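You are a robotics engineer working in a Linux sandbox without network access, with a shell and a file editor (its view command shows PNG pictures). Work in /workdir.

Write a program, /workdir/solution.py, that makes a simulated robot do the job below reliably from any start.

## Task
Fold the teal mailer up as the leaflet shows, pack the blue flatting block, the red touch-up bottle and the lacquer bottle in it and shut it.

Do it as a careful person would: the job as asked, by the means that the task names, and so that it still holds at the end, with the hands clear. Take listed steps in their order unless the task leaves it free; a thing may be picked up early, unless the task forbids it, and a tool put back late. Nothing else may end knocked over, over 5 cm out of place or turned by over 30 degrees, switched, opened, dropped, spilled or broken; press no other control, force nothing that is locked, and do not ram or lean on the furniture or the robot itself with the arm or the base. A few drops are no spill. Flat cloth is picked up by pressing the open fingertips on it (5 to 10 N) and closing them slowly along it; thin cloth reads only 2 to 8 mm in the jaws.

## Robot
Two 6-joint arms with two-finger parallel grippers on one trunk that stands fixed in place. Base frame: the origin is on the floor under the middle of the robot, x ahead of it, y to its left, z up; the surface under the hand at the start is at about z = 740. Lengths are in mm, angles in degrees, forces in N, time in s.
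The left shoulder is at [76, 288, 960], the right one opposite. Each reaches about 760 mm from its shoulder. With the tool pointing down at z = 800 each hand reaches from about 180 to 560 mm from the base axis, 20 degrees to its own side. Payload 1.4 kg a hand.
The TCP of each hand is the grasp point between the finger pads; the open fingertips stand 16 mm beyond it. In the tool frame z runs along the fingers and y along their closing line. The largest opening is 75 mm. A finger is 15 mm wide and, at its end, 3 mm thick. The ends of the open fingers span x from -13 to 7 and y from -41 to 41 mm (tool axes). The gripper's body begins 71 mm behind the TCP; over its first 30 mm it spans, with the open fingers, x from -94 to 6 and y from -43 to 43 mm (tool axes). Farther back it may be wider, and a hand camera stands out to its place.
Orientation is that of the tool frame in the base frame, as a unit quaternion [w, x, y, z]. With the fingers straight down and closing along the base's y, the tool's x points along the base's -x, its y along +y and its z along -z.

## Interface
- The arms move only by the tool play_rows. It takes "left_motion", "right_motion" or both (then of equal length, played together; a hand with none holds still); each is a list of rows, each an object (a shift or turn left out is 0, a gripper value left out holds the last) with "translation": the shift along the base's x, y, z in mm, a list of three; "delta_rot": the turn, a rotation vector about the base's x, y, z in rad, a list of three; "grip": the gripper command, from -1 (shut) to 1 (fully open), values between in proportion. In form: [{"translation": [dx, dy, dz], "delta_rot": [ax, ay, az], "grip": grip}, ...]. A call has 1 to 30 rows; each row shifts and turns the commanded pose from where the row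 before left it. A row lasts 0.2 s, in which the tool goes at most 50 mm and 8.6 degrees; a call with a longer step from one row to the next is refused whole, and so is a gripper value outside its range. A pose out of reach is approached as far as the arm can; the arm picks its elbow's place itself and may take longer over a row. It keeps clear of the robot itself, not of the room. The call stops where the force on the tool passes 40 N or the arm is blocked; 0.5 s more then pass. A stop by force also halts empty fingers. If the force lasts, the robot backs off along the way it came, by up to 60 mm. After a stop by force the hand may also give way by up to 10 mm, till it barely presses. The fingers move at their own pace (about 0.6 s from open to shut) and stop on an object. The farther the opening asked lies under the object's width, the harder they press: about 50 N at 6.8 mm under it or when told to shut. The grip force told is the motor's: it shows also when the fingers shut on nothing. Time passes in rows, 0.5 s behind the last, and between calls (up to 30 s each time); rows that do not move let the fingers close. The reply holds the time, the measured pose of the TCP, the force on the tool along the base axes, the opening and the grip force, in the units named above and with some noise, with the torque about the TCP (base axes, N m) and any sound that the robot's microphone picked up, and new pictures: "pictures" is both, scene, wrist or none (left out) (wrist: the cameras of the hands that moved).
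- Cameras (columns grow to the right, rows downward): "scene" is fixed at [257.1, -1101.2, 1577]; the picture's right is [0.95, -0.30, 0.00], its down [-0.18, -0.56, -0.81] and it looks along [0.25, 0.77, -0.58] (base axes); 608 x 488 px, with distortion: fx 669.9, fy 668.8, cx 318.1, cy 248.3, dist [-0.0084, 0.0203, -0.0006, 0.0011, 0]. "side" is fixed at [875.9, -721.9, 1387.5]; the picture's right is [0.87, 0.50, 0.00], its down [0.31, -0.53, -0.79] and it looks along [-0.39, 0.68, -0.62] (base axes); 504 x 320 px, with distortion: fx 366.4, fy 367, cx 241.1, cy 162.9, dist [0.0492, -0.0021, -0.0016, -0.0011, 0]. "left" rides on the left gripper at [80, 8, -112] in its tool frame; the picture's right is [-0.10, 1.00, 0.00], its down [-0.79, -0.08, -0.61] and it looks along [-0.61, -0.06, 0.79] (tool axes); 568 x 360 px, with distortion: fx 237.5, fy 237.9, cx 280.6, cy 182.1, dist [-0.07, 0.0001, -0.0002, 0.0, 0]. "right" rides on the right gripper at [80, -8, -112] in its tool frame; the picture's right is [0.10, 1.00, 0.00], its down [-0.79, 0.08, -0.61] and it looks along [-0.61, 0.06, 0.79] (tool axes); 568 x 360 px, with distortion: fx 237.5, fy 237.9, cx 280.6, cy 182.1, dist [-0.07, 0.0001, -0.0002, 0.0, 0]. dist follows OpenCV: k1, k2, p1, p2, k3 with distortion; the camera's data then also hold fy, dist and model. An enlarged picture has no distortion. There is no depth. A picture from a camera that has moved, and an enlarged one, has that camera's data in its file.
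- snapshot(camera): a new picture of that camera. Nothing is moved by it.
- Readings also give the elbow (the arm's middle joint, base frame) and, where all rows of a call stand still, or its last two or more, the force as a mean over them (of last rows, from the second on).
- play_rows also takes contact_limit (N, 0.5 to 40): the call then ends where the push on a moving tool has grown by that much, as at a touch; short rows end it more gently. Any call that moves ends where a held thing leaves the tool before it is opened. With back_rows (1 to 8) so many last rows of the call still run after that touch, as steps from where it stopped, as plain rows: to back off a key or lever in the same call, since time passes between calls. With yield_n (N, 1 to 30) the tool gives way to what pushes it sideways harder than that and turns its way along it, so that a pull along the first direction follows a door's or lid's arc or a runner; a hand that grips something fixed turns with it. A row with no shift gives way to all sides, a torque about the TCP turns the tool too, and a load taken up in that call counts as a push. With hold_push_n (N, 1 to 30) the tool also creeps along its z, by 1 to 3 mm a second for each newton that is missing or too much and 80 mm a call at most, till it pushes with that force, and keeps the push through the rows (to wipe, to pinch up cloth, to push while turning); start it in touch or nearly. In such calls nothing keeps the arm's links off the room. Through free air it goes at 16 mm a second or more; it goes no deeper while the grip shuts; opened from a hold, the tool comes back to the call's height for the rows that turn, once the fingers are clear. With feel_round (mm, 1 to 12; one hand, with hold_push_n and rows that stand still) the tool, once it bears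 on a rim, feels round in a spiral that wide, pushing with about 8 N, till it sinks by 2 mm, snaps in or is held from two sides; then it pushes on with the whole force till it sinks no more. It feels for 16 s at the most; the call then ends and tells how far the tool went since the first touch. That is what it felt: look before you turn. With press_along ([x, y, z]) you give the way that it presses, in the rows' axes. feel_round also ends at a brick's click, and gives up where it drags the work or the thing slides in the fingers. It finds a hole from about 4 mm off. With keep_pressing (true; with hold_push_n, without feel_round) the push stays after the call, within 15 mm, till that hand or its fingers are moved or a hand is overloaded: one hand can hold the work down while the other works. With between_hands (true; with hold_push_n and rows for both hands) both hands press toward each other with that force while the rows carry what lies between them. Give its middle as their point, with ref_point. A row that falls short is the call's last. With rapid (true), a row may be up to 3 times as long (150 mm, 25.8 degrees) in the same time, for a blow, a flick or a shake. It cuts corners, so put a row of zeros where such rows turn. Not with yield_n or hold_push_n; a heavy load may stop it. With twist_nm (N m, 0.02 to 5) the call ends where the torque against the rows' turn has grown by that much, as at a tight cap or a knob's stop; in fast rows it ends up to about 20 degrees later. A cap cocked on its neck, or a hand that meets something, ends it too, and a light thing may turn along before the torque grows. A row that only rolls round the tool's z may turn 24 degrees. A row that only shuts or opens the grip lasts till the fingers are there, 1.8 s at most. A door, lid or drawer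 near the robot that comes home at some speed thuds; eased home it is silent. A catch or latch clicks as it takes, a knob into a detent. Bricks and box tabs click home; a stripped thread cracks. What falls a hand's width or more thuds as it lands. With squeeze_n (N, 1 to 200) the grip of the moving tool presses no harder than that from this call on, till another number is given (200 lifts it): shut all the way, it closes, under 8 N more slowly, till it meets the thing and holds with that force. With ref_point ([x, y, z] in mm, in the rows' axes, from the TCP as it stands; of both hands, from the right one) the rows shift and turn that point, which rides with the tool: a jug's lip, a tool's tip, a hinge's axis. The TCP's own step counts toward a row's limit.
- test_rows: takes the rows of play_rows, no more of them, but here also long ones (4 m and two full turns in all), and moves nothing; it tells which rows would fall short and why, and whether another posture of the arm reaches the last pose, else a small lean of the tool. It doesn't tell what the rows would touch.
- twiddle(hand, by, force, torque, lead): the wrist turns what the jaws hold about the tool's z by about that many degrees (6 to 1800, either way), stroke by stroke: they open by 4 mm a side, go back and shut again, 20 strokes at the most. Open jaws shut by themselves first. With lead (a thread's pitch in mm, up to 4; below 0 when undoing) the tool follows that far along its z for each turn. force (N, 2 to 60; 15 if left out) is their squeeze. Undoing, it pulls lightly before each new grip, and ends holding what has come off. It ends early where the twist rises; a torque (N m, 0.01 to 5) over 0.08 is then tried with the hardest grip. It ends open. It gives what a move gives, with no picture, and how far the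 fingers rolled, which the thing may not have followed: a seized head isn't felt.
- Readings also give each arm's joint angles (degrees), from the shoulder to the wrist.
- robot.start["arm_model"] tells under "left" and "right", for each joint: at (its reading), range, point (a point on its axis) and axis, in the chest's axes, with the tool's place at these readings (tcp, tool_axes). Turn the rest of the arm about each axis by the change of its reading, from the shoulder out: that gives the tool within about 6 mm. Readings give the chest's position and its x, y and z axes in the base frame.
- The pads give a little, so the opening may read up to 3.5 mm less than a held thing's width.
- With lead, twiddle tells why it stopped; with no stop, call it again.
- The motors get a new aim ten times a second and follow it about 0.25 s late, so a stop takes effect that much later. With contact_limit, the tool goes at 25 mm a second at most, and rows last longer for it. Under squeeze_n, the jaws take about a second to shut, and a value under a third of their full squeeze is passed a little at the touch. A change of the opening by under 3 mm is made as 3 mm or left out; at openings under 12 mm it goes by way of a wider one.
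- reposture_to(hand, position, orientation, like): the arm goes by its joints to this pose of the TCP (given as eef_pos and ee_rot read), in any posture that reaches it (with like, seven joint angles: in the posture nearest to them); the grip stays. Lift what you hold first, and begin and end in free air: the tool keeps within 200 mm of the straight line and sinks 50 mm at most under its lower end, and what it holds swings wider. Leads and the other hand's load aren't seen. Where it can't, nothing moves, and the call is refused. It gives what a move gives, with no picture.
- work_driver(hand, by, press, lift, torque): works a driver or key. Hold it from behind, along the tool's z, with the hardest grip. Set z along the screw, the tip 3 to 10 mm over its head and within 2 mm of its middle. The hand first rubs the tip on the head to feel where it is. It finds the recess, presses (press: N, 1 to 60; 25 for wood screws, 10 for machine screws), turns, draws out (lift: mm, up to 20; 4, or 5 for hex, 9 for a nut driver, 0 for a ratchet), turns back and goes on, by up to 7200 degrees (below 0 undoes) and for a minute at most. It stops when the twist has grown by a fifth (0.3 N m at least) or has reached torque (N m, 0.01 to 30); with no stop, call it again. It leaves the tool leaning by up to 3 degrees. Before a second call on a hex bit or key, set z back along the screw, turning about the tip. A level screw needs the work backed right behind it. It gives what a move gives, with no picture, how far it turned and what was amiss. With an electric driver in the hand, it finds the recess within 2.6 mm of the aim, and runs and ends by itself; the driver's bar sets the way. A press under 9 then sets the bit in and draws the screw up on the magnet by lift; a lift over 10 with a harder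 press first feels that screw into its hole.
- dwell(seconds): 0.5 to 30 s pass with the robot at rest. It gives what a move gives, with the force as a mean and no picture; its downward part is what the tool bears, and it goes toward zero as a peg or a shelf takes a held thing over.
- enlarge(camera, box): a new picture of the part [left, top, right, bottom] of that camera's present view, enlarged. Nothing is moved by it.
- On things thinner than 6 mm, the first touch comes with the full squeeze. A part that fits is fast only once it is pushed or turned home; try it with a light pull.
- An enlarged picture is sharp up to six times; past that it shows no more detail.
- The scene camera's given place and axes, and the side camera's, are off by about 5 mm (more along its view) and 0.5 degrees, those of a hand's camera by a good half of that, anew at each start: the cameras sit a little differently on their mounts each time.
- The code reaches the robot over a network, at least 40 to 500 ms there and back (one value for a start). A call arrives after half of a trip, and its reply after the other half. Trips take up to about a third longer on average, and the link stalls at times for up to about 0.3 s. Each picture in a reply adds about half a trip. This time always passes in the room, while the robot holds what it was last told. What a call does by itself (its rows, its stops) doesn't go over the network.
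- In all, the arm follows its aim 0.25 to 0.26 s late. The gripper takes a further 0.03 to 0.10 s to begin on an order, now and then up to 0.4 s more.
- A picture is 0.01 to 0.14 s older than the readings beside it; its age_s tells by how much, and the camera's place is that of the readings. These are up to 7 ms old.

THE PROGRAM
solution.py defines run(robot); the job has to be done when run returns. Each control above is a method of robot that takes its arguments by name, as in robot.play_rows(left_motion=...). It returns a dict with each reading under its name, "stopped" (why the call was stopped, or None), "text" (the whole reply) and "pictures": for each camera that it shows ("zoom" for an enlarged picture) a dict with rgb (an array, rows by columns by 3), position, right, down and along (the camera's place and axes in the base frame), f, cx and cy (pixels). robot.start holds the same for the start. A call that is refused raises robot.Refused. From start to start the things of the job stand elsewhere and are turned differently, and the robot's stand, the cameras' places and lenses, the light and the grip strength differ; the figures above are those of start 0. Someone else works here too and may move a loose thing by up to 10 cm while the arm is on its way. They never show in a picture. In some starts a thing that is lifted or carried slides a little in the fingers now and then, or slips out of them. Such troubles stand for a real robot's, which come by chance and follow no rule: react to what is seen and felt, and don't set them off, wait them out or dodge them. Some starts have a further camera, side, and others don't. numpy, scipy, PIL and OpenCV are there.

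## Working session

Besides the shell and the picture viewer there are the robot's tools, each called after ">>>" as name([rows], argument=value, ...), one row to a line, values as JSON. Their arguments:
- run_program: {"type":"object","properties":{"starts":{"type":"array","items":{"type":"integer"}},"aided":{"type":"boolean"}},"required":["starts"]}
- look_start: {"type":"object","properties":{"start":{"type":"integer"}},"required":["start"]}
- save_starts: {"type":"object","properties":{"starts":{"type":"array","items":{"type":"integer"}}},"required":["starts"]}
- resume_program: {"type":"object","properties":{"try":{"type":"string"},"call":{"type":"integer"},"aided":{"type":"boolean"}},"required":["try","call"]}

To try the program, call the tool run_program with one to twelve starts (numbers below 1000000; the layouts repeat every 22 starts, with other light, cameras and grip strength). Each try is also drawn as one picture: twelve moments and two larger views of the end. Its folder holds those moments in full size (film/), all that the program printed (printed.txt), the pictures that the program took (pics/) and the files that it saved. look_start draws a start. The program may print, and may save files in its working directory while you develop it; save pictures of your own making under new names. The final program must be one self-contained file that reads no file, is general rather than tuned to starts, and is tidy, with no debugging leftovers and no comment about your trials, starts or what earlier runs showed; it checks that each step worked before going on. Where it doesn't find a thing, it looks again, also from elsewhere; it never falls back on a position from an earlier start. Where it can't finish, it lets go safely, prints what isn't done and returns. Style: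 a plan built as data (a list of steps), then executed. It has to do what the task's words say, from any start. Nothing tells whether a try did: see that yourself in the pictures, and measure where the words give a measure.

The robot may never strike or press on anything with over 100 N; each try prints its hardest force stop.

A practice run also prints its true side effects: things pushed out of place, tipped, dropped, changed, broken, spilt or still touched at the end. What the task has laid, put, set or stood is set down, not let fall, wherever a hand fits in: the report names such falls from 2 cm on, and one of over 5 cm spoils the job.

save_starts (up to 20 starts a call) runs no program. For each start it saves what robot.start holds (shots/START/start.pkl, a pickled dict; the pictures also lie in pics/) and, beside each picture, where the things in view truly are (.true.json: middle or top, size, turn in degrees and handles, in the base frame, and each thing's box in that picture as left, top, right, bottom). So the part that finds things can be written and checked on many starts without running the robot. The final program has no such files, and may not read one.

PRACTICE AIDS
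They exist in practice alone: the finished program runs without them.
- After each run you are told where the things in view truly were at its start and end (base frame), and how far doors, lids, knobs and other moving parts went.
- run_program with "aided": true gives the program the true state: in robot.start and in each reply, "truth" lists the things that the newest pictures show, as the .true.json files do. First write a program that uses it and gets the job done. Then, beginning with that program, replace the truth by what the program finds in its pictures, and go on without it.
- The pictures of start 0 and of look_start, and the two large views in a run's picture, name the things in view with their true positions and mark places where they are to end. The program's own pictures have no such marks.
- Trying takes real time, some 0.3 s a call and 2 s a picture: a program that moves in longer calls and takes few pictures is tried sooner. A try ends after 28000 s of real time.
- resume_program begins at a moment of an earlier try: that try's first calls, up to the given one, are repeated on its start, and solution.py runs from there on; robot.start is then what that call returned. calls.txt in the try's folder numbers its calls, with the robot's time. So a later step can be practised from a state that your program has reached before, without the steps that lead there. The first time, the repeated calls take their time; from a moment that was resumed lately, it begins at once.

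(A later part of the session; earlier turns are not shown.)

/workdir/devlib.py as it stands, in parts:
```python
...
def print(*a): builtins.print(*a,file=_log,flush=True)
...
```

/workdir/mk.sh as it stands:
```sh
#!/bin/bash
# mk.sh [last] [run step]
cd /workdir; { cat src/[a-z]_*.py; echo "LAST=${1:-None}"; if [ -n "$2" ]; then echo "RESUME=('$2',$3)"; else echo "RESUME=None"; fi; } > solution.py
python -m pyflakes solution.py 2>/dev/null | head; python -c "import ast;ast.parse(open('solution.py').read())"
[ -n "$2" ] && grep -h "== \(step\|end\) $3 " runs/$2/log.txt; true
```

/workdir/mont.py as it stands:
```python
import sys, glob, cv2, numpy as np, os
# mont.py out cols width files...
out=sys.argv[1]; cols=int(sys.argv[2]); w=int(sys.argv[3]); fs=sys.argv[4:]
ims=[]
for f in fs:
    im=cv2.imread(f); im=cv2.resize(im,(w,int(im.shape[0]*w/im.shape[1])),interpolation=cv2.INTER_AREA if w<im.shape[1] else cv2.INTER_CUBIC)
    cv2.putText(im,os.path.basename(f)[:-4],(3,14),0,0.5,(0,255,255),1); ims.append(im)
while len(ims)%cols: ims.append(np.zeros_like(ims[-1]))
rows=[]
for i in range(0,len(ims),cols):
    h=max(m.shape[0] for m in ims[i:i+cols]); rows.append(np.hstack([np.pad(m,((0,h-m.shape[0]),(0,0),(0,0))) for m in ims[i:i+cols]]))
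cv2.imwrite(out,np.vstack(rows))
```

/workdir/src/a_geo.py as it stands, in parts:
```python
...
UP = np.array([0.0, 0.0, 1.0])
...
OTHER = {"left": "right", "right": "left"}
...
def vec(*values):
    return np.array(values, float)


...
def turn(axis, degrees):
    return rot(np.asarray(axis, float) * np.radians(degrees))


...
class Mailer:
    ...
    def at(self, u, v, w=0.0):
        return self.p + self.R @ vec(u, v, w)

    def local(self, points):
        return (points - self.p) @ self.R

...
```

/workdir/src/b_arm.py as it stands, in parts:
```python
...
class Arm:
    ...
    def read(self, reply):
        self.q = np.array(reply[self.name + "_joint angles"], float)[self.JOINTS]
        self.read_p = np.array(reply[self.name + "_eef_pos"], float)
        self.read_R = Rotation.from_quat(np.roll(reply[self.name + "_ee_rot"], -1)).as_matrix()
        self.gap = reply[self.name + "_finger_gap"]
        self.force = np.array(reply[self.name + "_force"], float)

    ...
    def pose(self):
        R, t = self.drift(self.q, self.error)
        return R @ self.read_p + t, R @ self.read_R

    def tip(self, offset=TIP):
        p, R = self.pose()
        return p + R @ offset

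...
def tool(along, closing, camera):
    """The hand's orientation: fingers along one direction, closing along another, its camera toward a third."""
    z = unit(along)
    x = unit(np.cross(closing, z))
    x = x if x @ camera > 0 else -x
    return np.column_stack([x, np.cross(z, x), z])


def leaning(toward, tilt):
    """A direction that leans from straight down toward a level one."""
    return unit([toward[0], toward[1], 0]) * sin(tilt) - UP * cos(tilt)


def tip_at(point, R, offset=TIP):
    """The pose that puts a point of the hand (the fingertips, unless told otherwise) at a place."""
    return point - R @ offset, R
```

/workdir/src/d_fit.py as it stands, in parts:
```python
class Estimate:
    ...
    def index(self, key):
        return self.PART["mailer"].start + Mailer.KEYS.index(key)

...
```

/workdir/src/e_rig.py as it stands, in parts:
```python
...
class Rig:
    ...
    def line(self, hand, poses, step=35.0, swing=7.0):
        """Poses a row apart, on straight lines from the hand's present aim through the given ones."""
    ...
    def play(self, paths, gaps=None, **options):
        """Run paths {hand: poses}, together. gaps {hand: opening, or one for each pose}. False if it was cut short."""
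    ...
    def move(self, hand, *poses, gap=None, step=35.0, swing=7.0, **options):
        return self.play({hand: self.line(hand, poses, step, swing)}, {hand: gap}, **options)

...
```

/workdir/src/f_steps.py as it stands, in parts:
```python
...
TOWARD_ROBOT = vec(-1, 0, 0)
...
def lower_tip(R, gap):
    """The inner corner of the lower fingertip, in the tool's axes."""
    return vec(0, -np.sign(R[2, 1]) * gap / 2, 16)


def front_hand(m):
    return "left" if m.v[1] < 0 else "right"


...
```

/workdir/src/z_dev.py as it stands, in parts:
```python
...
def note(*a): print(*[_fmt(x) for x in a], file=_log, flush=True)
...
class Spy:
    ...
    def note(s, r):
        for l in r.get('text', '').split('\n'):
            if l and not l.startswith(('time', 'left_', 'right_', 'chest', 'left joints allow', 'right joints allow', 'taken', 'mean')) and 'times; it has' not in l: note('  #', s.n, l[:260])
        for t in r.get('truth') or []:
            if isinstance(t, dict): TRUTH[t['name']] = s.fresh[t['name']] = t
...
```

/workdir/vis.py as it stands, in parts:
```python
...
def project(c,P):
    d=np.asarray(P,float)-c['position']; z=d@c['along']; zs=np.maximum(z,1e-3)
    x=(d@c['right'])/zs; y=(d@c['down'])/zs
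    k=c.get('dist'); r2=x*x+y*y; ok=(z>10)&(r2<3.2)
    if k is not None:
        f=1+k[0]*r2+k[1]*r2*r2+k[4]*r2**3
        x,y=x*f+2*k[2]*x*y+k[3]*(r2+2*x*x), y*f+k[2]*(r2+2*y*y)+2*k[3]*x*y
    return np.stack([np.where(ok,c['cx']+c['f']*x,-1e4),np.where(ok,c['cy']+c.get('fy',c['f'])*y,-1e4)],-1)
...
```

```bash
cd /workdir && cat > src/y_exp2.py <<'E'
def edge_test(rig):
    m = rig.mailer
    hand, holder, gap = front_hand(m), OTHER[front_hand(m)], 42
    u = -28 * np.sign(m.u[0]); arm = rig.arms[hand]
    def finger(v, w, tilt, yaw=0, roll=0):
        R = turn(UP, yaw) @ turn(m.v, roll) @ tool(leaning(m.v, tilt), m.v, TOWARD_ROBOT)
        return tip_at(m.at(u, v, w), R, lower_tip(R, gap))
    def where(): return m.local(arm.tip(lower_tip(arm.aim[1], gap)))[1:]
    R = tool(leaning(-m.v, 48), m.v, TOWARD_ROBOT)
    rig.play({holder: rig.line(holder, [tip_at(m.at(u, 22, 60), R)]), hand: rig.line(hand, [finger(-124, 40, 14)])}, {holder: 0, hand: gap})
    rig.move(holder, tip_at(m.at(u, 22, 12), R))
    rig.move(holder, tip_at(m.at(u, 18, -20), R), step=5)
    for tilt, over, speed, yaw, roll in TRIALS:
        a = (tilt, yaw, roll)
        rig.move(hand, finger(-124, 25, *a), finger(-124, 9, *a))
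        rig.move(hand, finger(-124, -5, *a), step=3.5); p0 = where()
        rig.move(hand, finger(-114 + over, -3, *a), step=5); p1 = where()
        real = np.degrees(np.arcsin(arm.pose()[1][:, 2] @ m.v))
        out = []
        for w in (10, 21):
            rig.move(hand, finger(-114 + over, w, *a), step=speed); rig.robot.snapshot(camera=hand); out += [where(), TRUTH['teal mailer front wall']['now']]
        note((tilt, over, speed, yaw, roll), p0, p1, real, out, TRUTH['teal mailer']['centre'][:2])
        rig.move(hand, finger(-124, 25, *a))
TRIALS = [(t, o, s, 0, 0) for t in (10, 16, 30) for o in (16, 26) for s in (2, 8)] + [(16, 24, 4, 25, 0), (16, 24, 4, -25, 0), (16, 24, 4, 0, 10), (16, 24, 4, 0, -10), (16, 24, 4, 0, 4), (16, 24, 4, 0, -4)]
_plan0 = dev_plan
def dev_plan(): return _plan0()[:6] + [(edge_test,)]
E
./mk.sh 8 025_start8 6
```

```text
== step 6 raise_front [] call 85
```

>>> resume_program(try="025_start8", call=85, aided=true)

```text
start 8: the program ran to its end; ended at 266 s after 147 calls; force stops 0; side effects: kit box is still touched; picture: runs/028_start8/film.png
truly, at the start (base frame, mm): teal mailer middle [442.0, 18.0, 741.0], turned 162.0 degrees; blue flatting block middle [456.0, -307.0, 750.0], turned -114.0 degrees; teal mailer inside top [440.0, 15.0, 743.0], turned 162.0 degrees; red touch-up bottle middle [403.0, 218.0, 760.0], turned 129.0 degrees; lacquer bottle middle [560.0, 326.0, 760.0], turned -149.0 degrees; teal mailer right lid wing middle [298.0, -103.0, 741.0], turned to 0.0 degrees (shut 90.0, open 0.0); teal mailer right back ear middle [318.0, -25.0, 741.0], turned to 0.0 degrees (shut 90.0, open 0.0); teal mailer right front ear middle [368.0, 127.0, 741.0], turned to -0.0 degrees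 (shut 90.0, open 0.0); teal mailer lid middle [391.0, -135.0, 741.0], turned to -0.0 degrees (shut 90.0, open 0.0); teal mailer back wall middle [416.0, -59.0, 741.0], turned to -0.0 degrees (shut 90.0, open 0.0); teal mailer tuck flap middle [367.0, -207.0, 741.0], turned to -0.0 degrees (shut 90.0, open 0.0); teal mailer right wall top middle [295.0, 67.0, 741.0], turned to -0.0 degrees (shut 90.0, open 0.0); teal mailer right outer wall middle [329.0, 56.0, 741.0], turned to -0.0 degrees (shut 90.0, open 0.0); teal mailer right inner wall middle [262.0, 78.0, 741.0], turned to -0.0 degrees (shut 90.0, open 0.0); teal mailer front wall middle [467.0, 95.0, 741.0], turned to 0.0 degrees (shut 90.0, open 0.0); teal mailer left lid wing middle [484.0, -165.0, 741.0], turned to 0.0 degrees (shut 90.0, open 0.0)
truly, at the end (base frame, mm): teal mailer middle [440.0, 28.0, 741.0], turned 175.0 degrees; blue flatting block middle [541.0, -392.0, 750.0], turned -115.0 degrees; teal mailer inside top [439.0, 24.0, 743.0], turned 175.0 degrees; red touch-up bottle middle [478.0, 411.0, 760.0], turned 129.0 degrees; lacquer bottle middle [560.0, 326.0, 760.0], turned -149.0 degrees; teal mailer front wall middle [447.0, 109.0, 742.0], turned to 0.3 degrees (shut 90.0, open 0.0); teal mailer back wall middle [433.0, -53.0, 741.0], turned to 0.0 degrees (shut 90.0, open 0.0); teal mailer right front ear middle [343.0, 117.0, 742.0], turned to 0.1 degrees (shut 90.0, open 0.0); teal mailer right outer wall middle [322.0, 38.0, 742.0], turned to 0.0 degrees (shut 90.0, open 0.0); teal mailer right back ear middle [330.0, -43.0, 742.0], turned to 0.2 degrees (shut 90.0, open 0.0); teal mailer right wall top middle [286.0, 41.0, 742.0], turned to -0.0 degrees (shut 90.0, open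 0.0); teal mailer left front ear middle [550.0, 99.0, 742.0], turned to 0.0 degrees (shut 90.0, open 0.0); teal mailer left back ear middle [537.0, -60.0, 742.0], turned to 0.2 degrees (shut 90.0, open 0.0); teal mailer left outer wall middle [558.0, 18.0, 742.0], turned to 0.0 degrees (shut 90.0, open 0.0); teal mailer lid middle [426.0, -133.0, 742.0], turned to -0.0 degrees (shut 90.0, open 0.0); teal mailer right lid wing middle [328.0, -124.0, 742.0], turned to 0.1 degrees (shut 90.0, open 0.0)
truly, parts that move: teal mailer right lid wing turns from 90 (shut) to 0 (open) degrees: 0 at the start, 0 to 0.2 on the way, 0.1 at the end; teal mailer right back ear turns from 90 (shut) to 0 (open) degrees: 0 at the start, 0 to 0.2 on the way, 0.2 at the end; teal mailer right front ear turns from 90 (shut) to 0 (open) degrees: -0 at the start, -0 to 0.1 on the way, 0.1 at the end; teal mailer lid turns from 90 (shut) to 0 (open) degrees: -0 at the start, -0 to -0 on the way, -0 at the end; teal mailer back wall turns from 90 (shut) to 0 (open) degrees: -0 at the start, -0 to 0.1 on the way, 0 at the end; teal mailer tuck flap turns from 90 (shut) to 0 (open) degrees: -0 at the start, -0 to -0 on the way, -0 at the end; teal mailer right wall top turns from 90 (shut) to 0 (open) degrees: -0 at the start, -0 to -0 on the way, -0 at the end; teal mailer right outer wall turns from 90 (shut) to 0 (open) degrees: -0 at the start, -0 to -0 on the way, 0 at the end
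```

```bash
cd /workdir && d=$(ls -d runs/* | tail -1); echo $d; cat $d/log.txt
```

```text
runs/028_start8
== step 6 edge_test [] call 85
[10 16 2 0 0] [-125.2 0.9] [-110.8 1.1] 8.4 [[-110.6 4.5] 2.3 [-103.3 16.7] 0.70] [440.0 31.0]
[10 16 8 0 0] [-124.8 0.9] [-110.8 0.9] 8.3 [[-110.9 3.7] 2.5 [-104.3 14.6] 0.40] [440.0 31.0]
[10 26 2 0 0] [-124.6 0.5] [-109.9 1.1] 6.6 [[-110.1 4.6] 2.4 [-103. 13.5] -0.00] [440.0 30.0]
[10 26 8 0 0] [-125.1 0.7] [-109.5 0.9] 6.7 [[-109.5 3.7] 1.50 [-97.2 15.4] 0.20] [440.0 30.0]
[16 16 2 0 0] [-124.9 1. ] [-110. 1.3] 14.6 [[-110.2 4. ] 1.40 [-104.1 17.3] 0.90] [440.0 30.0]
[16 16 8 0 0] [-125. 0.9] [-110.2 1.2] 14.3 [[-110.2 3.3] 1.70 [-102.7 16.7] 0.70] [440.0 30.0]
[16 26 2 0 0] [-124.3 0.8] [-109.3 1.4] 12.7 [[-109.3 3.7] 2.0 [-109.2 10.5] 7.8] [440.0 30.0]
[16 26 8 0 0] [-125.4 1. ] [-109.3 1.1] 12.8 [[-109.3 3.9] 1.50 [-93.8 16.3] 0.50] [440.0 30.0]
[30 16 2 0 0] [-124.5 1.5] [-109.9 1.7] 28.3 [[-109.7 4. ] 1.80 [-103.1 17. ] 1.10] [440.0 30.0]
[30 16 8 0 0] [-125.8 1.2] [-109.5 1.9] 27.7 [[-109.7 3.1] 1.10 [-104.6 16.7] 1.00] [440.0 30.0]
[30 26 2 0 0] [-124.9 1.6] [-108.5 2. ] 27.6 [[-108.7 2.6] 0.90 [-98.6 12.7] 0.20] [440.0 29.0]
[30 26 8 0 0] [-125.5 1.6] [-107.8 1.8] 27.5 [[-108.1 3.2] 0.50 [-93.7 16.9] 0.60] [440.0 29.0]
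[16 24 4 25 0] [-125.4 0.6] [-110.3 1. ] 11.6 [[-110.3 3.3] 1.70 [-96. 17.2] 0.60] [440.0 29.0]
[16 24 4 -25 0] [-125.1 1.3] [-110.8 1.9] 11.5 [[-111.3 4.5] 2.3 [-95.8 18.9] 0.40] [440.0 29.0]
[16 24 4 0 10] [-123.6 1.9] [-107.7 2.3] 13.1 [[-100.3 6.9] 0.40 [-95.4 18.6] 0.40] [440.0 28.0]
[16 24 4 0 -10] [-124.8 2.6] [-107.7 3.5] 14.0 [[-107.8 5. ] 1.30 [-95.1 17.6] 0.60] [440.0 28.0]
[16 24 4 0 4] [-125.5 1.3] [-108. 1.5] 13.2 [[-107.8 3.9] 1.90 [-97.2 19.5] 0.60] [440.0 28.0]
[16 24 4 0 -4] [-124.8 1.9] [-107.5 1.8] 13.8 [[-107.8 4.3] 1.70 [-99.3 15.3] 0.30] [440.0 28.0]
== end 7 call 232
```

```bash
cd /workdir && python - <<'E'
s=open('src/y_exp2.py').read()
a=s.index('    for tilt, over, speed'); b=s.index('_plan0 = ')
s=s[:a]+'''    for tilt, over, deep, speed in TRIALS:
        a = (tilt, 0, 0)
        rig.move(hand, finger(-124, 25, *a), finger(-124, 9, *a))
        rig.move(hand, finger(-124, -5, *a), step=3.5); p0 = where()
        rig.move(hand, finger(-114 + over, -3, *a), step=5); p1 = where()
        if deep: rig.move(hand, finger(-114 + over, -deep, *a), step=5)
        p2 = where(); f = arm.force
        out = []
        rig.move(hand, finger(-114 + over + 2, 23, *a), step=speed); rig.robot.snapshot(camera=hand); out += [where(), TRUTH['teal mailer front wall']['now']]
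        note((tilt, over, deep, speed), p0, p1, p2, f, out, TRUTH['teal mailer']['centre'][:2])
        rig.move(hand, finger(-124, 25, *a))
TRIALS = [(16, 26, 22, 4), (16, 26, 22, 4), (10, 26, 22, 4), (24, 26, 22, 4), (16, 18, 22, 4), (16, 26, 22, 15), (16, 34, 22, 4), (16, 26, 12, 4), (16, 26, 0, 30), (16, 26, 0, 30), (10, 26, 0, 30), (24, 26, 0, 30)]
'''+s[b:]
open('src/y_exp2.py','w').write(s)
E
./mk.sh 8 025_start8 6
```

```text
== step 6 raise_front [] call 85
```

>>> resume_program(try="025_start8", call=85, aided=true)

```text
start 8: the program ran to its end; ended at 217 s after 83 calls; force stops 0; side effects: kit box is still touched; picture: runs/029_start8/film.png
truly, at the start (base frame, mm): teal mailer middle [442.0, 18.0, 741.0], turned 162.0 degrees; blue flatting block middle [456.0, -307.0, 750.0], turned -114.0 degrees; teal mailer inside top [440.0, 15.0, 743.0], turned 162.0 degrees; red touch-up bottle middle [403.0, 218.0, 760.0], turned 129.0 degrees; lacquer bottle middle [560.0, 326.0, 760.0], turned -149.0 degrees; teal mailer right lid wing middle [298.0, -103.0, 741.0], turned to 0.0 degrees (shut 90.0, open 0.0); teal mailer right back ear middle [318.0, -25.0, 741.0], turned to 0.0 degrees (shut 90.0, open 0.0); teal mailer right front ear middle [368.0, 127.0, 741.0], turned to -0.0 degrees (shut 90.0, open 0.0); teal mailer lid middle [391.0, -135.0, 741.0], turned to -0.0 degrees (shut 90.0, open 0.0); teal mailer back wall middle [416.0, -59.0, 741.0], turned to -0.0 degrees (shut 90.0, open 0.0); teal mailer tuck flap middle [367.0, -207.0, 741.0], turned to -0.0 degrees (shut 90.0, open 0.0); teal mailer right wall top middle [295.0, 67.0, 741.0], turned to -0.0 degrees (shut 90.0, open 0.0); teal mailer right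 outer wall middle [329.0, 56.0, 741.0], turned to -0.0 degrees (shut 90.0, open 0.0); teal mailer right inner wall middle [262.0, 78.0, 741.0], turned to -0.0 degrees (shut 90.0, open 0.0); teal mailer front wall middle [467.0, 95.0, 741.0], turned to 0.0 degrees (shut 90.0, open 0.0); teal mailer left lid wing middle [484.0, -165.0, 741.0], turned to 0.0 degrees (shut 90.0, open 0.0)
truly, at the end (base frame, mm): teal mailer middle [439.0, 27.0, 741.0], turned 176.0 degrees; blue flatting block middle [541.0, -392.0, 750.0], turned -115.0 degrees; teal mailer inside top [439.0, 23.0, 743.0], turned 176.0 degrees; red touch-up bottle middle [478.0, 411.0, 760.0], turned 129.0 degrees; lacquer bottle middle [560.0, 326.0, 760.0], turned -149.0 degrees; teal mailer front wall middle [445.0, 108.0, 742.0], turned to 0.6 degrees (shut 90.0, open 0.0); teal mailer back wall middle [433.0, -55.0, 741.0], turned to 0.0 degrees (shut 90.0, open 0.0); teal mailer right front ear middle [341.0, 114.0, 742.0], turned to 0.1 degrees (shut 90.0, open 0.0); teal mailer right outer wall middle [321.0, 35.0, 742.0], turned to 0.0 degrees (shut 90.0, open 0.0); teal mailer right back ear middle [330.0, -46.0, 742.0], turned to 0.2 degrees (shut 90.0, open 0.0); teal mailer right wall top middle [285.0, 38.0, 742.0], turned to -0.0 degrees (shut 90.0, open 0.0); teal mailer left back ear middle [537.0, -61.0, 742.0], turned to 0.2 degrees (shut 90.0, open 0.0); teal mailer left outer wall middle [557.0, 18.0, 742.0], turned to 0.1 degrees (shut 90.0, open 0.0); teal mailer left front ear middle [548.0, 99.0, 742.0], turned to 0.1 degrees (shut 90.0, open 0.0); teal mailer lid middle [427.0, -134.0, 742.0], turned to -0.0 degrees (shut 90.0, open 0.0); teal mailer right lid wing middle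 [329.0, -127.0, 742.0], turned to 0.1 degrees (shut 90.0, open 0.0)
truly, parts that move: teal mailer right lid wing turns from 90 (shut) to 0 (open) degrees: 0 at the start, 0 to 0.2 on the way, 0.1 at the end; teal mailer right back ear turns from 90 (shut) to 0 (open) degrees: 0 at the start, 0 to 0.2 on the way, 0.2 at the end; teal mailer right front ear turns from 90 (shut) to 0 (open) degrees: -0 at the start, -0 to 0.1 on the way, 0.1 at the end; teal mailer lid turns from 90 (shut) to 0 (open) degrees: -0 at the start, -0 to -0 on the way, -0 at the end; teal mailer back wall turns from 90 (shut) to 0 (open) degrees: -0 at the start, -0 to 0.1 on the way, 0 at the end; teal mailer tuck flap turns from 90 (shut) to 0 (open) degrees: -0 at the start, -0 to -0 on the way, -0 at the end; teal mailer right wall top turns from 90 (shut) to 0 (open) degrees: -0 at the start, -0 to -0 on the way, -0 at the end; teal mailer right outer wall turns from 90 (shut) to 0 (open) degrees: -0 at the start, -0 to -0 on the way, 0 at the end
```

```bash
cd /workdir && d=$(ls -d runs/* | tail -1); echo $d; cat $d/log.txt
```

```text
runs/029_start8
== step 6 edge_test [] call 85
[16 26 22 4] [-125.4 1.1] [-109.4 1.2] [-109.6 -0. ] [-2.4 5.8 9.2] [[-95.4 16.2] 0.10] [440.0 30.0]
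[16 26 22 4] [-125. 0.8] [-109.2 1.4] [-109.4 0.1] [-1.6 5.2 10.1] [[-90.4 21.3] 0.20] [440.0 30.0]
[10 26 22 4] [-125.7 0.7] [-109.1 1.3] [-109. 0.1] [-1. 5.1 9.6] [[-91.9 18.9] -0.00] [440.0 29.0]
[24 26 22 4] [-125.1 0.9] [-108.3 1.5] [-108.3 0.3] [-1.4 6. 10.9] [[-91.2 21.8] 0.50] [440.0 29.0]
[16 18 22 4] [-124.2 1. ] [-108.9 1.4] [-108.6 0.1] [-2.6 5.3 8.8] [[-98.8 21.3] 0.50] [440.0 29.0]
[16 26 22 15] [-125.3 1.2] [-108. 1.3] [-108.2 0.3] [-2.2 5.3 8.7] [[-92.2 21. ] 0.10] [440.0 29.0]
[16 34 22 4] [-125. 1.9] [-106.8 2. ] [-106.9 0.3] [-1.1 6.6 10.5] [[-86.8 17.8] -0.00] [439.0 27.0]
[16 26 12 4] [-125.9 1. ] [-105.5 2.1] [-105.4 0.7] [-1.3 4.3 5.3] [[-91.6 23. ] 0.40] [439.0 27.0]
[16 26 0 30] [-126.3 2.2] [-105.7 1.7] [-105.7 1.7] [-1.5 3.2 2. ] [[-92.6 21.5] 0.60] [439.0 27.0]
[16 26 0 30] [-127.1 2.1] [-105.7 1.7] [-105.7 1.7] [-0.9 2.9 0.1] [[-95.1 21.4] 0.40] [439.0 27.0]
[10 26 0 30] [-125.5 3.8] [-105.8 2.2] [-105.8 2.2] [-1.7 3.5 -0.1] [[-93.4 23.4] 0.90] [439.0 27.0]
[24 26 0 30] [-126.2 3.3] [-105.6 1.6] [-105.6 1.6] [-0.9 3.6 2.8] [[-94.4 21.8] 0.60] [439.0 27.0]
== end 7 call 168
```

```bash
cd /workdir
cat vis.py | head -40; ls shots/19 shots/19/pics; python - <<'E'
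import pickle
s=pickle.load(open('shots/19/start.pkl','rb'))
print(s.keys()); print(s['text'][:100])
E
python mont.py tmp/m.jpg 2 760 shots/19/pics/*scene.png shots/19/pics/*side.png shots/19/pics/*left.png shots/19/pics/*right.png
```

```text
import numpy as np, cv2
def project(c,P):
    d=np.asarray(P,float)-c['position']; z=d@c['along']; zs=np.maximum(z,1e-3)
    x=(d@c['right'])/zs; y=(d@c['down'])/zs
    k=c.get('dist'); r2=x*x+y*y; ok=(z>10)&(r2<3.2)
    if k is not None:
        f=1+k[0]*r2+k[1]*r2*r2+k[4]*r2**3
        x,y=x*f+2*k[2]*x*y+k[3]*(r2+2*x*x), y*f+k[2]*(r2+2*y*y)+2*k[3]*x*y
    return np.stack([np.where(ok,c['cx']+c['f']*x,-1e4),np.where(ok,c['cy']+c.get('fy',c['f'])*y,-1e4)],-1)
def ortho(c,z=741,x0=100,x1=1000,y0=-700,y1=700,s=2.0):
    X,Y=np.meshgrid(np.arange(x1,x0,-s),np.arange(y1,y0,-s),indexing='ij')
    uv=project(c,np.stack([X,Y,np.full_like(X,z)],-1)).astype(np.float32)
    return cv2.remap(c['rgb'],uv[...,0],uv[...,1],cv2.INTER_LINEAR)
shots/19:
pics
start.pkl

shots/19/pics:
000_left.json
000_left.png
000_left.true.json
000_right.json
000_right.png
000_right.true.json
000_scene.json
000_scene.png
000_scene.true.json
000_side.json
000_side.png
000_side.true.json
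dict_keys(['stopped', 'text', 'time', 'left_eef_pos', 'left_ee_rot', 'left_force', 'left_wrist_torque', 'left_finger_gap', 'left_grip_force', 'left_joint angles', 'left_elbow', 'right_eef_pos', 'right_ee_rot', 'right_force', 'right_wrist_torque', 'right_finger_gap', 'right_grip_force', 'right_joint angles', 'right_elbow', 'chest position', 'chest axes', 'pictures', 'arm_model'])
time: 0.0
left_eef_pos: [298.6, 147.9, 987.5]
left_ee_rot: [-0.003, 0.0, 1.0, -0.003]
left_force: [0
```

View /workdir/tmp/m.jpg

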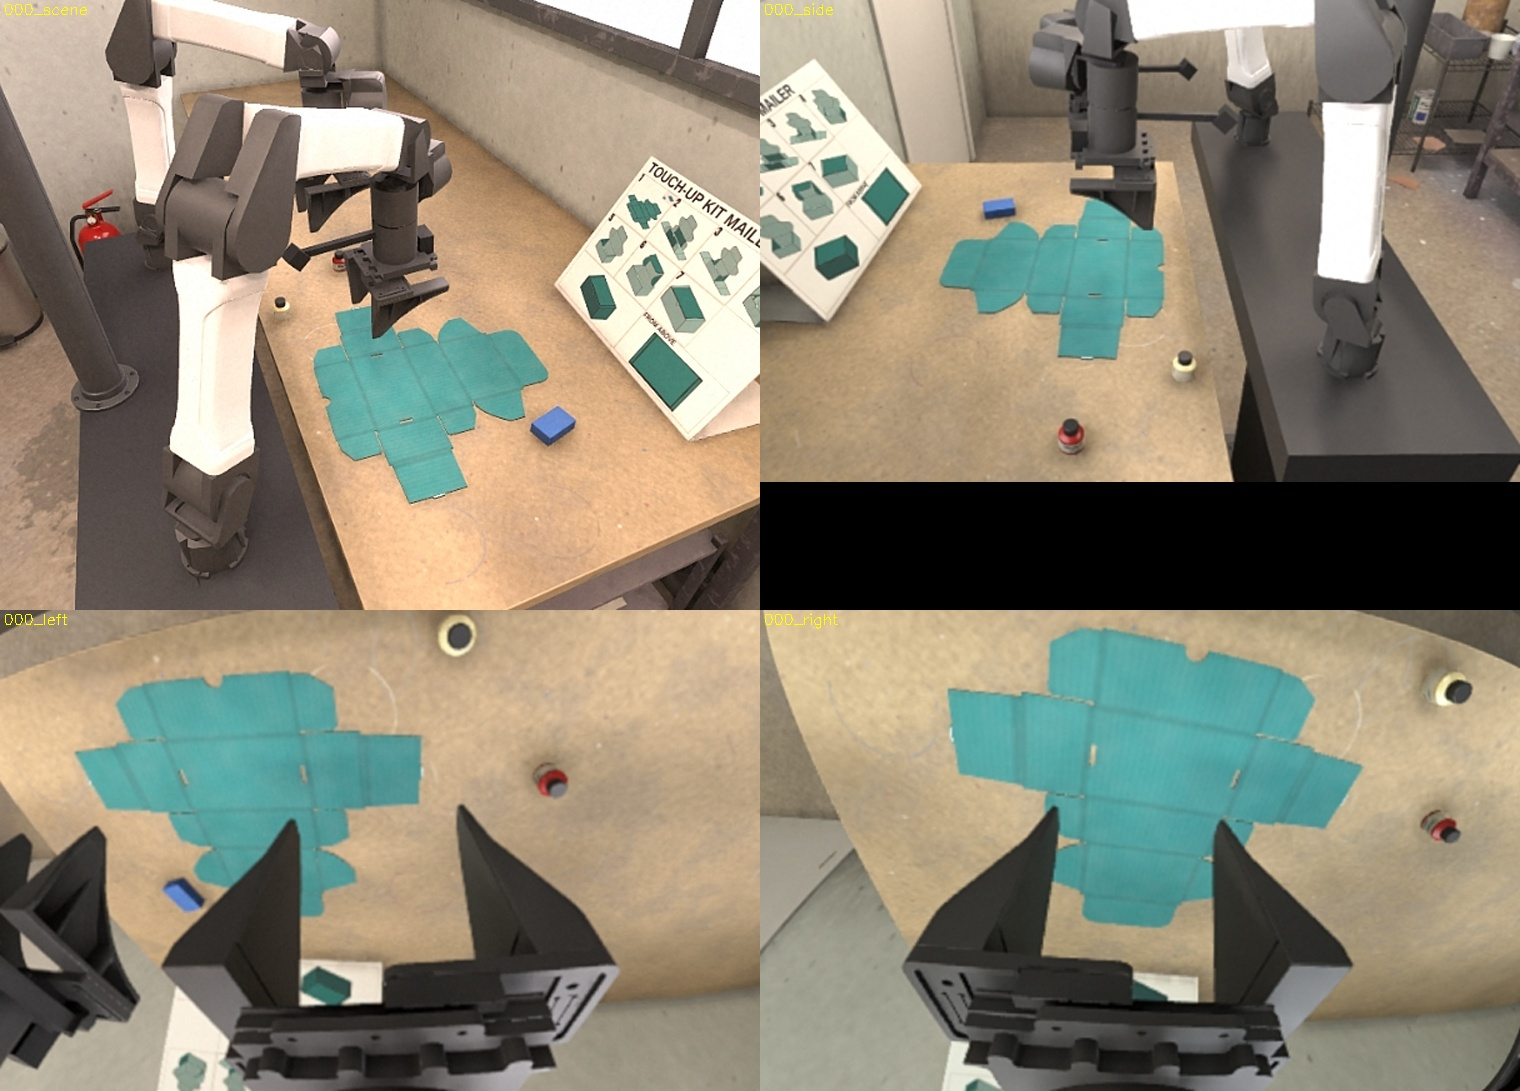

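>>> save_starts(starts=[20,21,41,63,85,22,44,40])

```text
shots/20: start.pkl, pics/000_scene.true.json, pics/000_right.true.json, pics/000_left.true.json, pics/000_side.true.json
shots/21: start.pkl, pics/000_scene.true.json, pics/000_right.true.json, pics/000_left.true.json, pics/000_side.true.json
shots/41: start.pkl, pics/000_scene.true.json, pics/000_right.true.json, pics/000_left.true.json, pics/000_side.true.json
shots/63: start.pkl, pics/000_scene.true.json, pics/000_right.true.json, pics/000_left.true.json, pics/000_side.true.json
shots/85: start.pkl, pics/000_scene.true.json, pics/000_right.true.json, pics/000_left.true.json, pics/000_side.true.json
shots/22: start.pkl, pics/000_scene.true.json, pics/000_right.true.json, pics/000_left.true.json, pics/000_side.true.json
shots/44: start.pkl, pics/000_scene.true.json, pics/000_right.true.json, pics/000_left.true.json, pics/000_side.true.json
shots/40: start.pkl, pics/000_scene.true.json, pics/000_right.true.json, pics/000_left.true.json, pics/000_side.true.json
```

```bash
cd /workdir && cat > tmp/edges.py <<'E'
import pickle,numpy as np,cv2,sys,json,os
sys.path.insert(0,'.')
from vis import *
for n in sorted(int(d) for d in os.listdir('shots')):
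    s=pickle.load(open(f'shots/{n}/start.pkl','rb')); out=[]
    for cam in ('left','right','scene'):
        c={k:(np.array(v) if k!='model' else v) for k,v in s['pictures'][cam].items()}
        xs=np.arange(140,420,2.); ys=np.arange(-350,350,5.)
        X,Y=np.meshgrid(xs,ys,indexing='ij'); uv=project(c,np.stack([X,Y,np.full_like(X,740)],-1)).astype(np.float32)
        im=cv2.remap(c['rgb'],uv[...,0],uv[...,1],cv2.INTER_LINEAR).astype(float); ok=(uv[...,0]>2)&(uv[...,1]>2)&(uv[...,0]<c['rgb'].shape[1]-2)
        w=im[...,0]-im[...,2]; b=(w>18)
        g=(np.clip(w[4:]-w[:-4],0,30)*b[4:]*ok[:-4]*(w[:-4]>-10)).sum(1); out.append((int(xs[2+g.argmax()]),int(g.max()/30)))
    t={x['name']:x for x in json.load(open(f'shots/{n}/pics/000_scene.true.json'))} if 0 else None
    print(n,out,np.round(s['chest position']), 'side' in s['pictures'])
E
python tmp/edges.py
```

```text
0 [(310, 66), (288, 45), (292, 119)] [ -0.   0. 960.] True
1 [(296, 46), (292, 28), (298, 98)] [  0.  -0. 960.] True
2 [(254, 112), (250, 63), (252, 50)] [ -0.  -0. 960.] True
3 [(240, 16), (230, 62), (262, 56)] [ -0.   0. 960.] True
4 [(250, 76), (246, 116), (246, 72)] [  0.   0. 960.] True
5 [(340, 32), (342, 43), (344, 41)] [  0.   0. 960.] True
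6 [(246, 72), (258, 67), (258, 63)] [ -0.  -0. 960.] True
7 [(262, 36), (240, 34), (242, 78)] [  0.  -0. 960.] True
8 [(244, 35), (258, 40), (244, 68)] [  0.  -0. 960.] True
9 [(256, 57), (236, 129), (248, 88)] [ -0.  -0. 960.] True
10 [(246, 86), (382, 3), (268, 53)] [  0.  -0. 960.] True
11 [(262, 48), (266, 33), (244, 63)] [  0.  -0. 960.] True
12 [(268, 26), (238, 100), (254, 73)] [  0.  -0. 960.] True
13 [(254, 44), (216, 21), (256, 82)] [ -0.  -0. 960.] True
14 [(346, 47), (342, 36), (338, 82)] [ -0.  -0. 960.] True
15 [(292, 71), (304, 95), (296, 118)] [  0.   0. 960.] True
16 [(244, 56), (240, 53), (244, 125)] [  0.  -0. 960.] True
17 [(186, 27), (190, 48), (198, 75)] [ -0.  -0. 960.] True
18 [(328, 6), (214, 20), (156, 79)] [  0.   0. 960.] True
19 [(200, 37), (200, 29), (202, 112)] [  0.  -0. 960.] True
20 [(252, 66), (254, 42), (252, 66)] [  0.   0. 960.] True
21 [(310, 55), (296, 46), (218, 53)] [ -0.   0. 960.] True
22 [(308, 54), (290, 51), (306, 114)] [ -0.  -0. 960.] True
40 [(212, 32), (184, 22), (220, 51)] [  0.   0. 960.] True
41 [(392, 9), (198, 35), (202, 77)] [  0.   0. 960.] True
44 [(308, 75), (290, 58), (308, 59)] [ -0.  -0. 960.] True
63 [(198, 53), (184, 63), (160, 74)] [ -0.  -0. 960.] True
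85 [(390, 7), (194, 33), (192, 62)] [ -0.  -0. 960.] True
```

```bash
cd /workdir
python - <<'E'
import pickle,numpy as np,cv2
s=pickle.load(open('shots/19/start.pkl','rb'))
def ray(c,px):
    K=np.array([[c['f'],0,c['cx']],[0,c['fy'],c['cy']],[0,0,1]]);f=cv2.undistortPoints(np.array([[px]],float),K,np.array(c['dist']))[0,0]
    return np.array(c['position']),f[0]*np.array(c['right'])+f[1]*np.array(c['down'])+np.array(c['along'])
for z in (860,880,900):
  for cam,px in (('side',(346.8,303)),('side',(286.5,75)),('scene',(272,484)),('scene',(209.6,260)),('side',(500,301))):
    p,d=ray(s['pictures'][cam],px); print(z,cam,np.round(p+d*(z-p[2])/d[2]),end='; ')
  print()
E
cat > src/y_exp2.py <<'E'
def probe(rig):
    for hand, y in (("left", 40), ("left", 140)):
      arm = rig.arms[hand]
      for cam in (1, -1):
        for tilt in (0, 8, 16, 30):
            R = tool(leaning(vec(1, 0, 0), tilt), vec(1, 0, 0), vec(0, cam, 0))
            rig.move(hand, tip_at(vec(330, y, 860), R, vec(0, -np.sign(R[0, 1]) * 37.5, 16)))
            out = []
            for x in range(250, 130, -10):
                p, R = tip_at(vec(x, y, 730), R, vec(0, -np.sign(R[0, 1]) * 37.5, 16))
                r = rig.robot.r.test_rows(**{hand + "_motion": [{"translation": (p - arm.command[0]).tolist()}]})
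                out.append(r['text'])
                if len(out) > 1 and out[-1][:40] != out[0][:40]: break
            note(y, cam, tilt, x, out[0][:60], '|', out[-1][:200])
def dev_plan(): return [(probe,)]
E
./mk.sh
```

```text
860 side [176. 435. 860.]; 860 side [ 176. -426.  860.]; 860 scene [ 165. -418.  860.]; 860 scene [187.  37. 860.]; 860 side [-59. 433. 860.]; 
880 side [182. 450. 880.]; 880 side [ 182. -381.  880.]; 880 scene [ 163. -428.  880.]; 880 scene [184.  12. 880.]; 880 side [-45. 448. 880.]; 
900 side [188. 464. 900.]; 900 side [ 188. -335.  900.]; 900 scene [ 161. -437.  900.]; 900 scene [182. -12. 900.]; 900 side [-30. 462. 900.]; 
```

>>> run_program(starts=[19], aided=true)

```text
start 19: the program ran to its end; ended at 101 s after 196 calls; force stops 0; side effects: none; picture: runs/031_start19/film.png
truly, at the start (base frame, mm): teal mailer middle [364.0, -44.0, 741.0], turned -94.0 degrees; blue flatting block middle [562.0, -224.0, 750.0], turned 14.0 degrees; teal mailer inside top [368.0, -44.0, 743.0], turned -94.0 degrees; red touch-up bottle middle [395.0, 326.0, 760.0], turned -77.0 degrees; lacquer bottle middle [241.0, 212.0, 760.0], turned 159.0 degrees; teal mailer front wall middle [283.0, -38.0, 741.0], turned to 0.0 degrees (shut 90.0, open 0.0); teal mailer right front ear middle [277.0, -142.0, 741.0], turned to -0.0 degrees (shut 90.0, open 0.0); teal mailer right outer wall middle [356.0, -162.0, 741.0], turned to -0.0 degrees (shut 90.0, open 0.0); teal mailer right wall top middle [353.0, -198.0, 741.0], turned to -0.0 degrees (shut 90.0, open 0.0); teal mailer back wall middle [446.0, -50.0, 741.0], turned to -0.0 degrees (shut 90.0, open 0.0); teal mailer right back ear middle [436.0, -153.0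, 741.0], turned to 0.0 degrees (shut 90.0, open 0.0); teal mailer right inner wall middle [350.0, -232.0, 741.0], turned to -0.0 degrees (shut 90.0, open 0.0); teal mailer left front ear middle [292.0, 66.0, 741.0], turned to -0.0 degrees (shut 90.0, open 0.0); teal mailer left inner wall middle [378.0, 145.0, 741.0], turned to -0.0 degrees (shut 90.0, open 0.0); teal mailer left wall top middle [375.0, 110.0, 741.0], turned to -0.0 degrees (shut 90.0, open 0.0); teal mailer left outer wall middle [373.0, 75.0, 741.0], turned to -0.0 degrees (shut 90.0, open 0.0)
truly, at the end (base frame, mm): teal mailer middle [364.0, -44.0, 741.0], turned -94.0 degrees; blue flatting block middle [562.0, -224.0, 750.0], turned 14.0 degrees; teal mailer inside top [368.0, -44.0, 743.0], turned -94.0 degrees; red touch-up bottle middle [395.0, 326.0, 760.0], turned -77.0 degrees; lacquer bottle middle [241.0, 212.0, 760.0], turned 159.0 degrees; teal mailer left inner wall middle [378.0, 145.0, 741.0], turned to -0.0 degrees (shut 90.0, open 0.0); teal mailer left wall top middle [375.0, 110.0, 741.0], turned to -0.0 degrees (shut 90.0, open 0.0); teal mailer left outer wall middle [373.0, 75.0, 741.0], turned to -0.0 degrees (shut 90.0, open 0.0); teal mailer left front ear middle [292.0, 66.0, 741.0], turned to -0.0 degrees (shut 90.0, open 0.0); teal mailer left back ear middle [451.0, 54.0, 741.0], turned to 0.0 degrees (shut 90.0, open 0.0); teal mailer front wall middle [283.0, -38.0, 741.0], turned to 0.0 degrees (shut 90.0, open 0.0); teal mailer right front ear middle [277.0, -142.0, 741.0], turned to -0.0 degrees (shut 90.0, open 0.0); teal mailer right outer wall middle [356.0, -162.0, 741.0], turned to -0.0 degrees (shut 90.0, open 0.0); teal mailer right wall top middle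 [353.0, -198.0, 741.0], turned to -0.0 degrees (shut 90.0, open 0.0); teal mailer back wall middle [446.0, -50.0, 741.0], turned to -0.0 degrees (shut 90.0, open 0.0); teal mailer right back ear middle [436.0, -153.0, 741.0], turned to 0.0 degrees (shut 90.0, open 0.0)
truly, parts that move: teal mailer front wall turns from 90 (shut) to 0 (open) degrees: 0 at the start, 0 to 0 on the way, 0 at the end; teal mailer right front ear turns from 90 (shut) to 0 (open) degrees: -0 at the start, -0 to -0 on the way, -0 at the end; teal mailer right outer wall turns from 90 (shut) to 0 (open) degrees: -0 at the start, -0 to -0 on the way, -0 at the end; teal mailer right wall top turns from 90 (shut) to 0 (open) degrees: -0 at the start, -0 to -0 on the way, -0 at the end; teal mailer back wall turns from 90 (shut) to 0 (open) degrees: -0 at the start, -0 to -0 on the way, -0 at the end; teal mailer right back ear turns from 90 (shut) to 0 (open) degrees: 0 at the start, 0 to 0 on the way, 0 at the end; teal mailer right inner wall turns from 90 (shut) to 0 (open) degrees: -0 at the start, -0 to -0 on the way, -0 at the end; teal mailer left front ear turns from 90 (shut) to 0 (open) degrees: -0 at the start, -0 to -0 on the way, -0 at the end
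```

```bash
cd /workdir && d=$(ls -d runs/* | tail -1); echo $d; cut -c1-330 $d/log.txt
```

```text
runs/031_start19
== step 0 probe [] call 0
# 1 left hand out of reach, approached as far as the arm can: row 8 (row 8: the arm would meet the other arm; short by 13.0 mm and 7.0 degrees)
40 1 0 140 left hand would fall short: row 1 (row 1: the arm would meet | left hand would fall short: row 1 (row 1: the arm would meet the other arm; short by 179.0 mm and 0.0 degrees; no clear posture reaches the last pose from here)
# 2 left hand out of reach, approached as far as the arm can: row 1 (row 1: the arm would meet the other arm; short by 11.0 mm and 6.0 degrees)
40 1 8 140 left hand would fall short: row 1 (row 1: the arm would meet | left hand would fall short: row 1 (row 1: the arm would meet the other arm; short by 178.0 mm and 0.0 degrees; no clear posture reaches the last pose from here)
# 3 left hand out of reach, approached as far as the arm can: row 1 (row 1: the arm would meet the other arm; short by 11.0 mm and 6.0 degrees)
40 1 16 140 left hand would fall short: row 1 (row 1: the arm would meet | left hand would fall short: row 1 (row 1: the arm would meet the other arm; short by 176.0 mm and 0.0 degrees; no clear posture reaches the last pose from here)
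# 4 left hand out of reach, approached as far as the arm can: row 1 (row 1: the arm would meet the other arm; short by 8.0 mm and 6.0 degrees)
40 1 30 140 left hand would fall short: row 1 (row 1: the arm would meet | left hand would fall short: row 1 (row 1: the arm would meet the other arm; short by 173.0 mm and 0.0 degrees; no clear posture reaches the last pose from here)
# 5 left hand out of reach, approached as far as the arm can: row 20 (row 20: joint 6 at its end (1 is at the shoulder); short by 4.0 mm and 6.0 degrees)
40 -1 0 140 left hand would fall short: row 1 (row 1: joint 6 at its end | left hand would fall short: row 1 (row 1: joint 6 at its end (1 is at the shoulder); short by 204.0 mm and 0.0 degrees; no clear posture reaches the last pose from here)
# 6 left hand out of reach, approached as far as the arm can: row 1 (row 1: joint 6 at its end (1 is at the shoulder); short by 6.0 mm and 5.0 degrees)
40 -1 8 140 left hand would fall short: row 1 (row 1: joint 6 at its end | left hand would fall short: row 1 (row 1: joint 6 at its end (1 is at the shoulder); short by 203.0 mm and 0.0 degrees; no clear posture reaches the last pose from here)
# 7 left hand out of reach, approached as far as the arm can: row 1 (row 1: joint 6 at its end (1 is at the shoulder); short by 5.0 mm and 5.0 degrees)
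40 -1 16 140 left hand would fall short: row 1 (row 1: joint 6 at its end | left hand would fall short: row 1 (row 1: joint 6 at its end (1 is at the shoulder); short by 202.0 mm and 0.0 degrees; no clear posture reaches the last pose from here)
# 8 left hand out of reach, approached as far as the arm can: row 1 (row 1: joint 6 at its end (1 is at the shoulder); short by 3.0 mm and 5.0 degrees)
40 -1 30 140 left hand would fall short: row 1 (row 1: joint 6 at its end | left hand would fall short: row 1 (row 1: joint 6 at its end (1 is at the shoulder); short by 205.0 mm and 0.0 degrees; no clear posture reaches the last pose from here)
140 1 0 150 every row is in reach | left hand would fall short: row 1 (row 1: the arm would meet the robot's body; short by 14.0 mm and 0.0 degrees; no clear posture reaches the last pose from here; it does with the tool turned by [-2.0
140 1 8 160 every row is in reach | left hand would fall short: row 1 (row 1: the arm would meet the robot's body; short by 15.0 mm and 0.0 degrees; no clear posture reaches the last pose from here; it does with the tool turned by [-2.0
140 1 16 180 every row is in reach | left hand would fall short: row 1 (row 1: the arm would meet the robot's body; short by 3.0 mm and 0.0 degrees; no clear posture reaches the last pose from here; it does with the tool turned by [-2.0,
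140 1 30 190 every row is in reach | left hand would fall short: row 1 (row 1: the arm would meet the robot's body; short by 12.0 mm and 0.0 degrees; no clear posture reaches the last pose from here; it does with the tool turned by [-1.0
140 -1 0 140 left hand would fall short: row 1 (row 1: joint 6 at its end | left hand would fall short: row 1 (row 1: joint 6 at its end (1 is at the shoulder); short by 196.0 mm and 1.0 degrees; no clear posture reaches the last pose from here)
140 -1 8 140 left hand would fall short: row 1 (row 1: joint 6 at its end | left hand would fall short: row 1 (row 1: joint 6 at its end (1 is at the shoulder); short by 219.0 mm and 1.0 degrees; no clear posture reaches the last pose from here)
# 15 left hand out of reach, approached as far as the arm can: row 2 (row 2: joint 6 at its end (1 is at the shoulder); short by 4.0 mm and 4.0 degrees)
140 -1 16 140 left hand would fall short: row 1 (row 1: joint 6 at its end | left hand would fall short: row 1 (row 1: joint 6 at its end (1 is at the shoulder); short by 242.0 mm and 0.0 degrees; no clear posture reaches the last pose from here)
140 -1 30 140 left hand would fall short: row 1 (row 1: joint 6 at its end | left hand would fall short: row 1 (row 1: joint 6 at its end (1 is at the shoulder); short by 197.0 mm and 0.0 degrees; no clear posture reaches the last pose from here)
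== end 1 call 16
```

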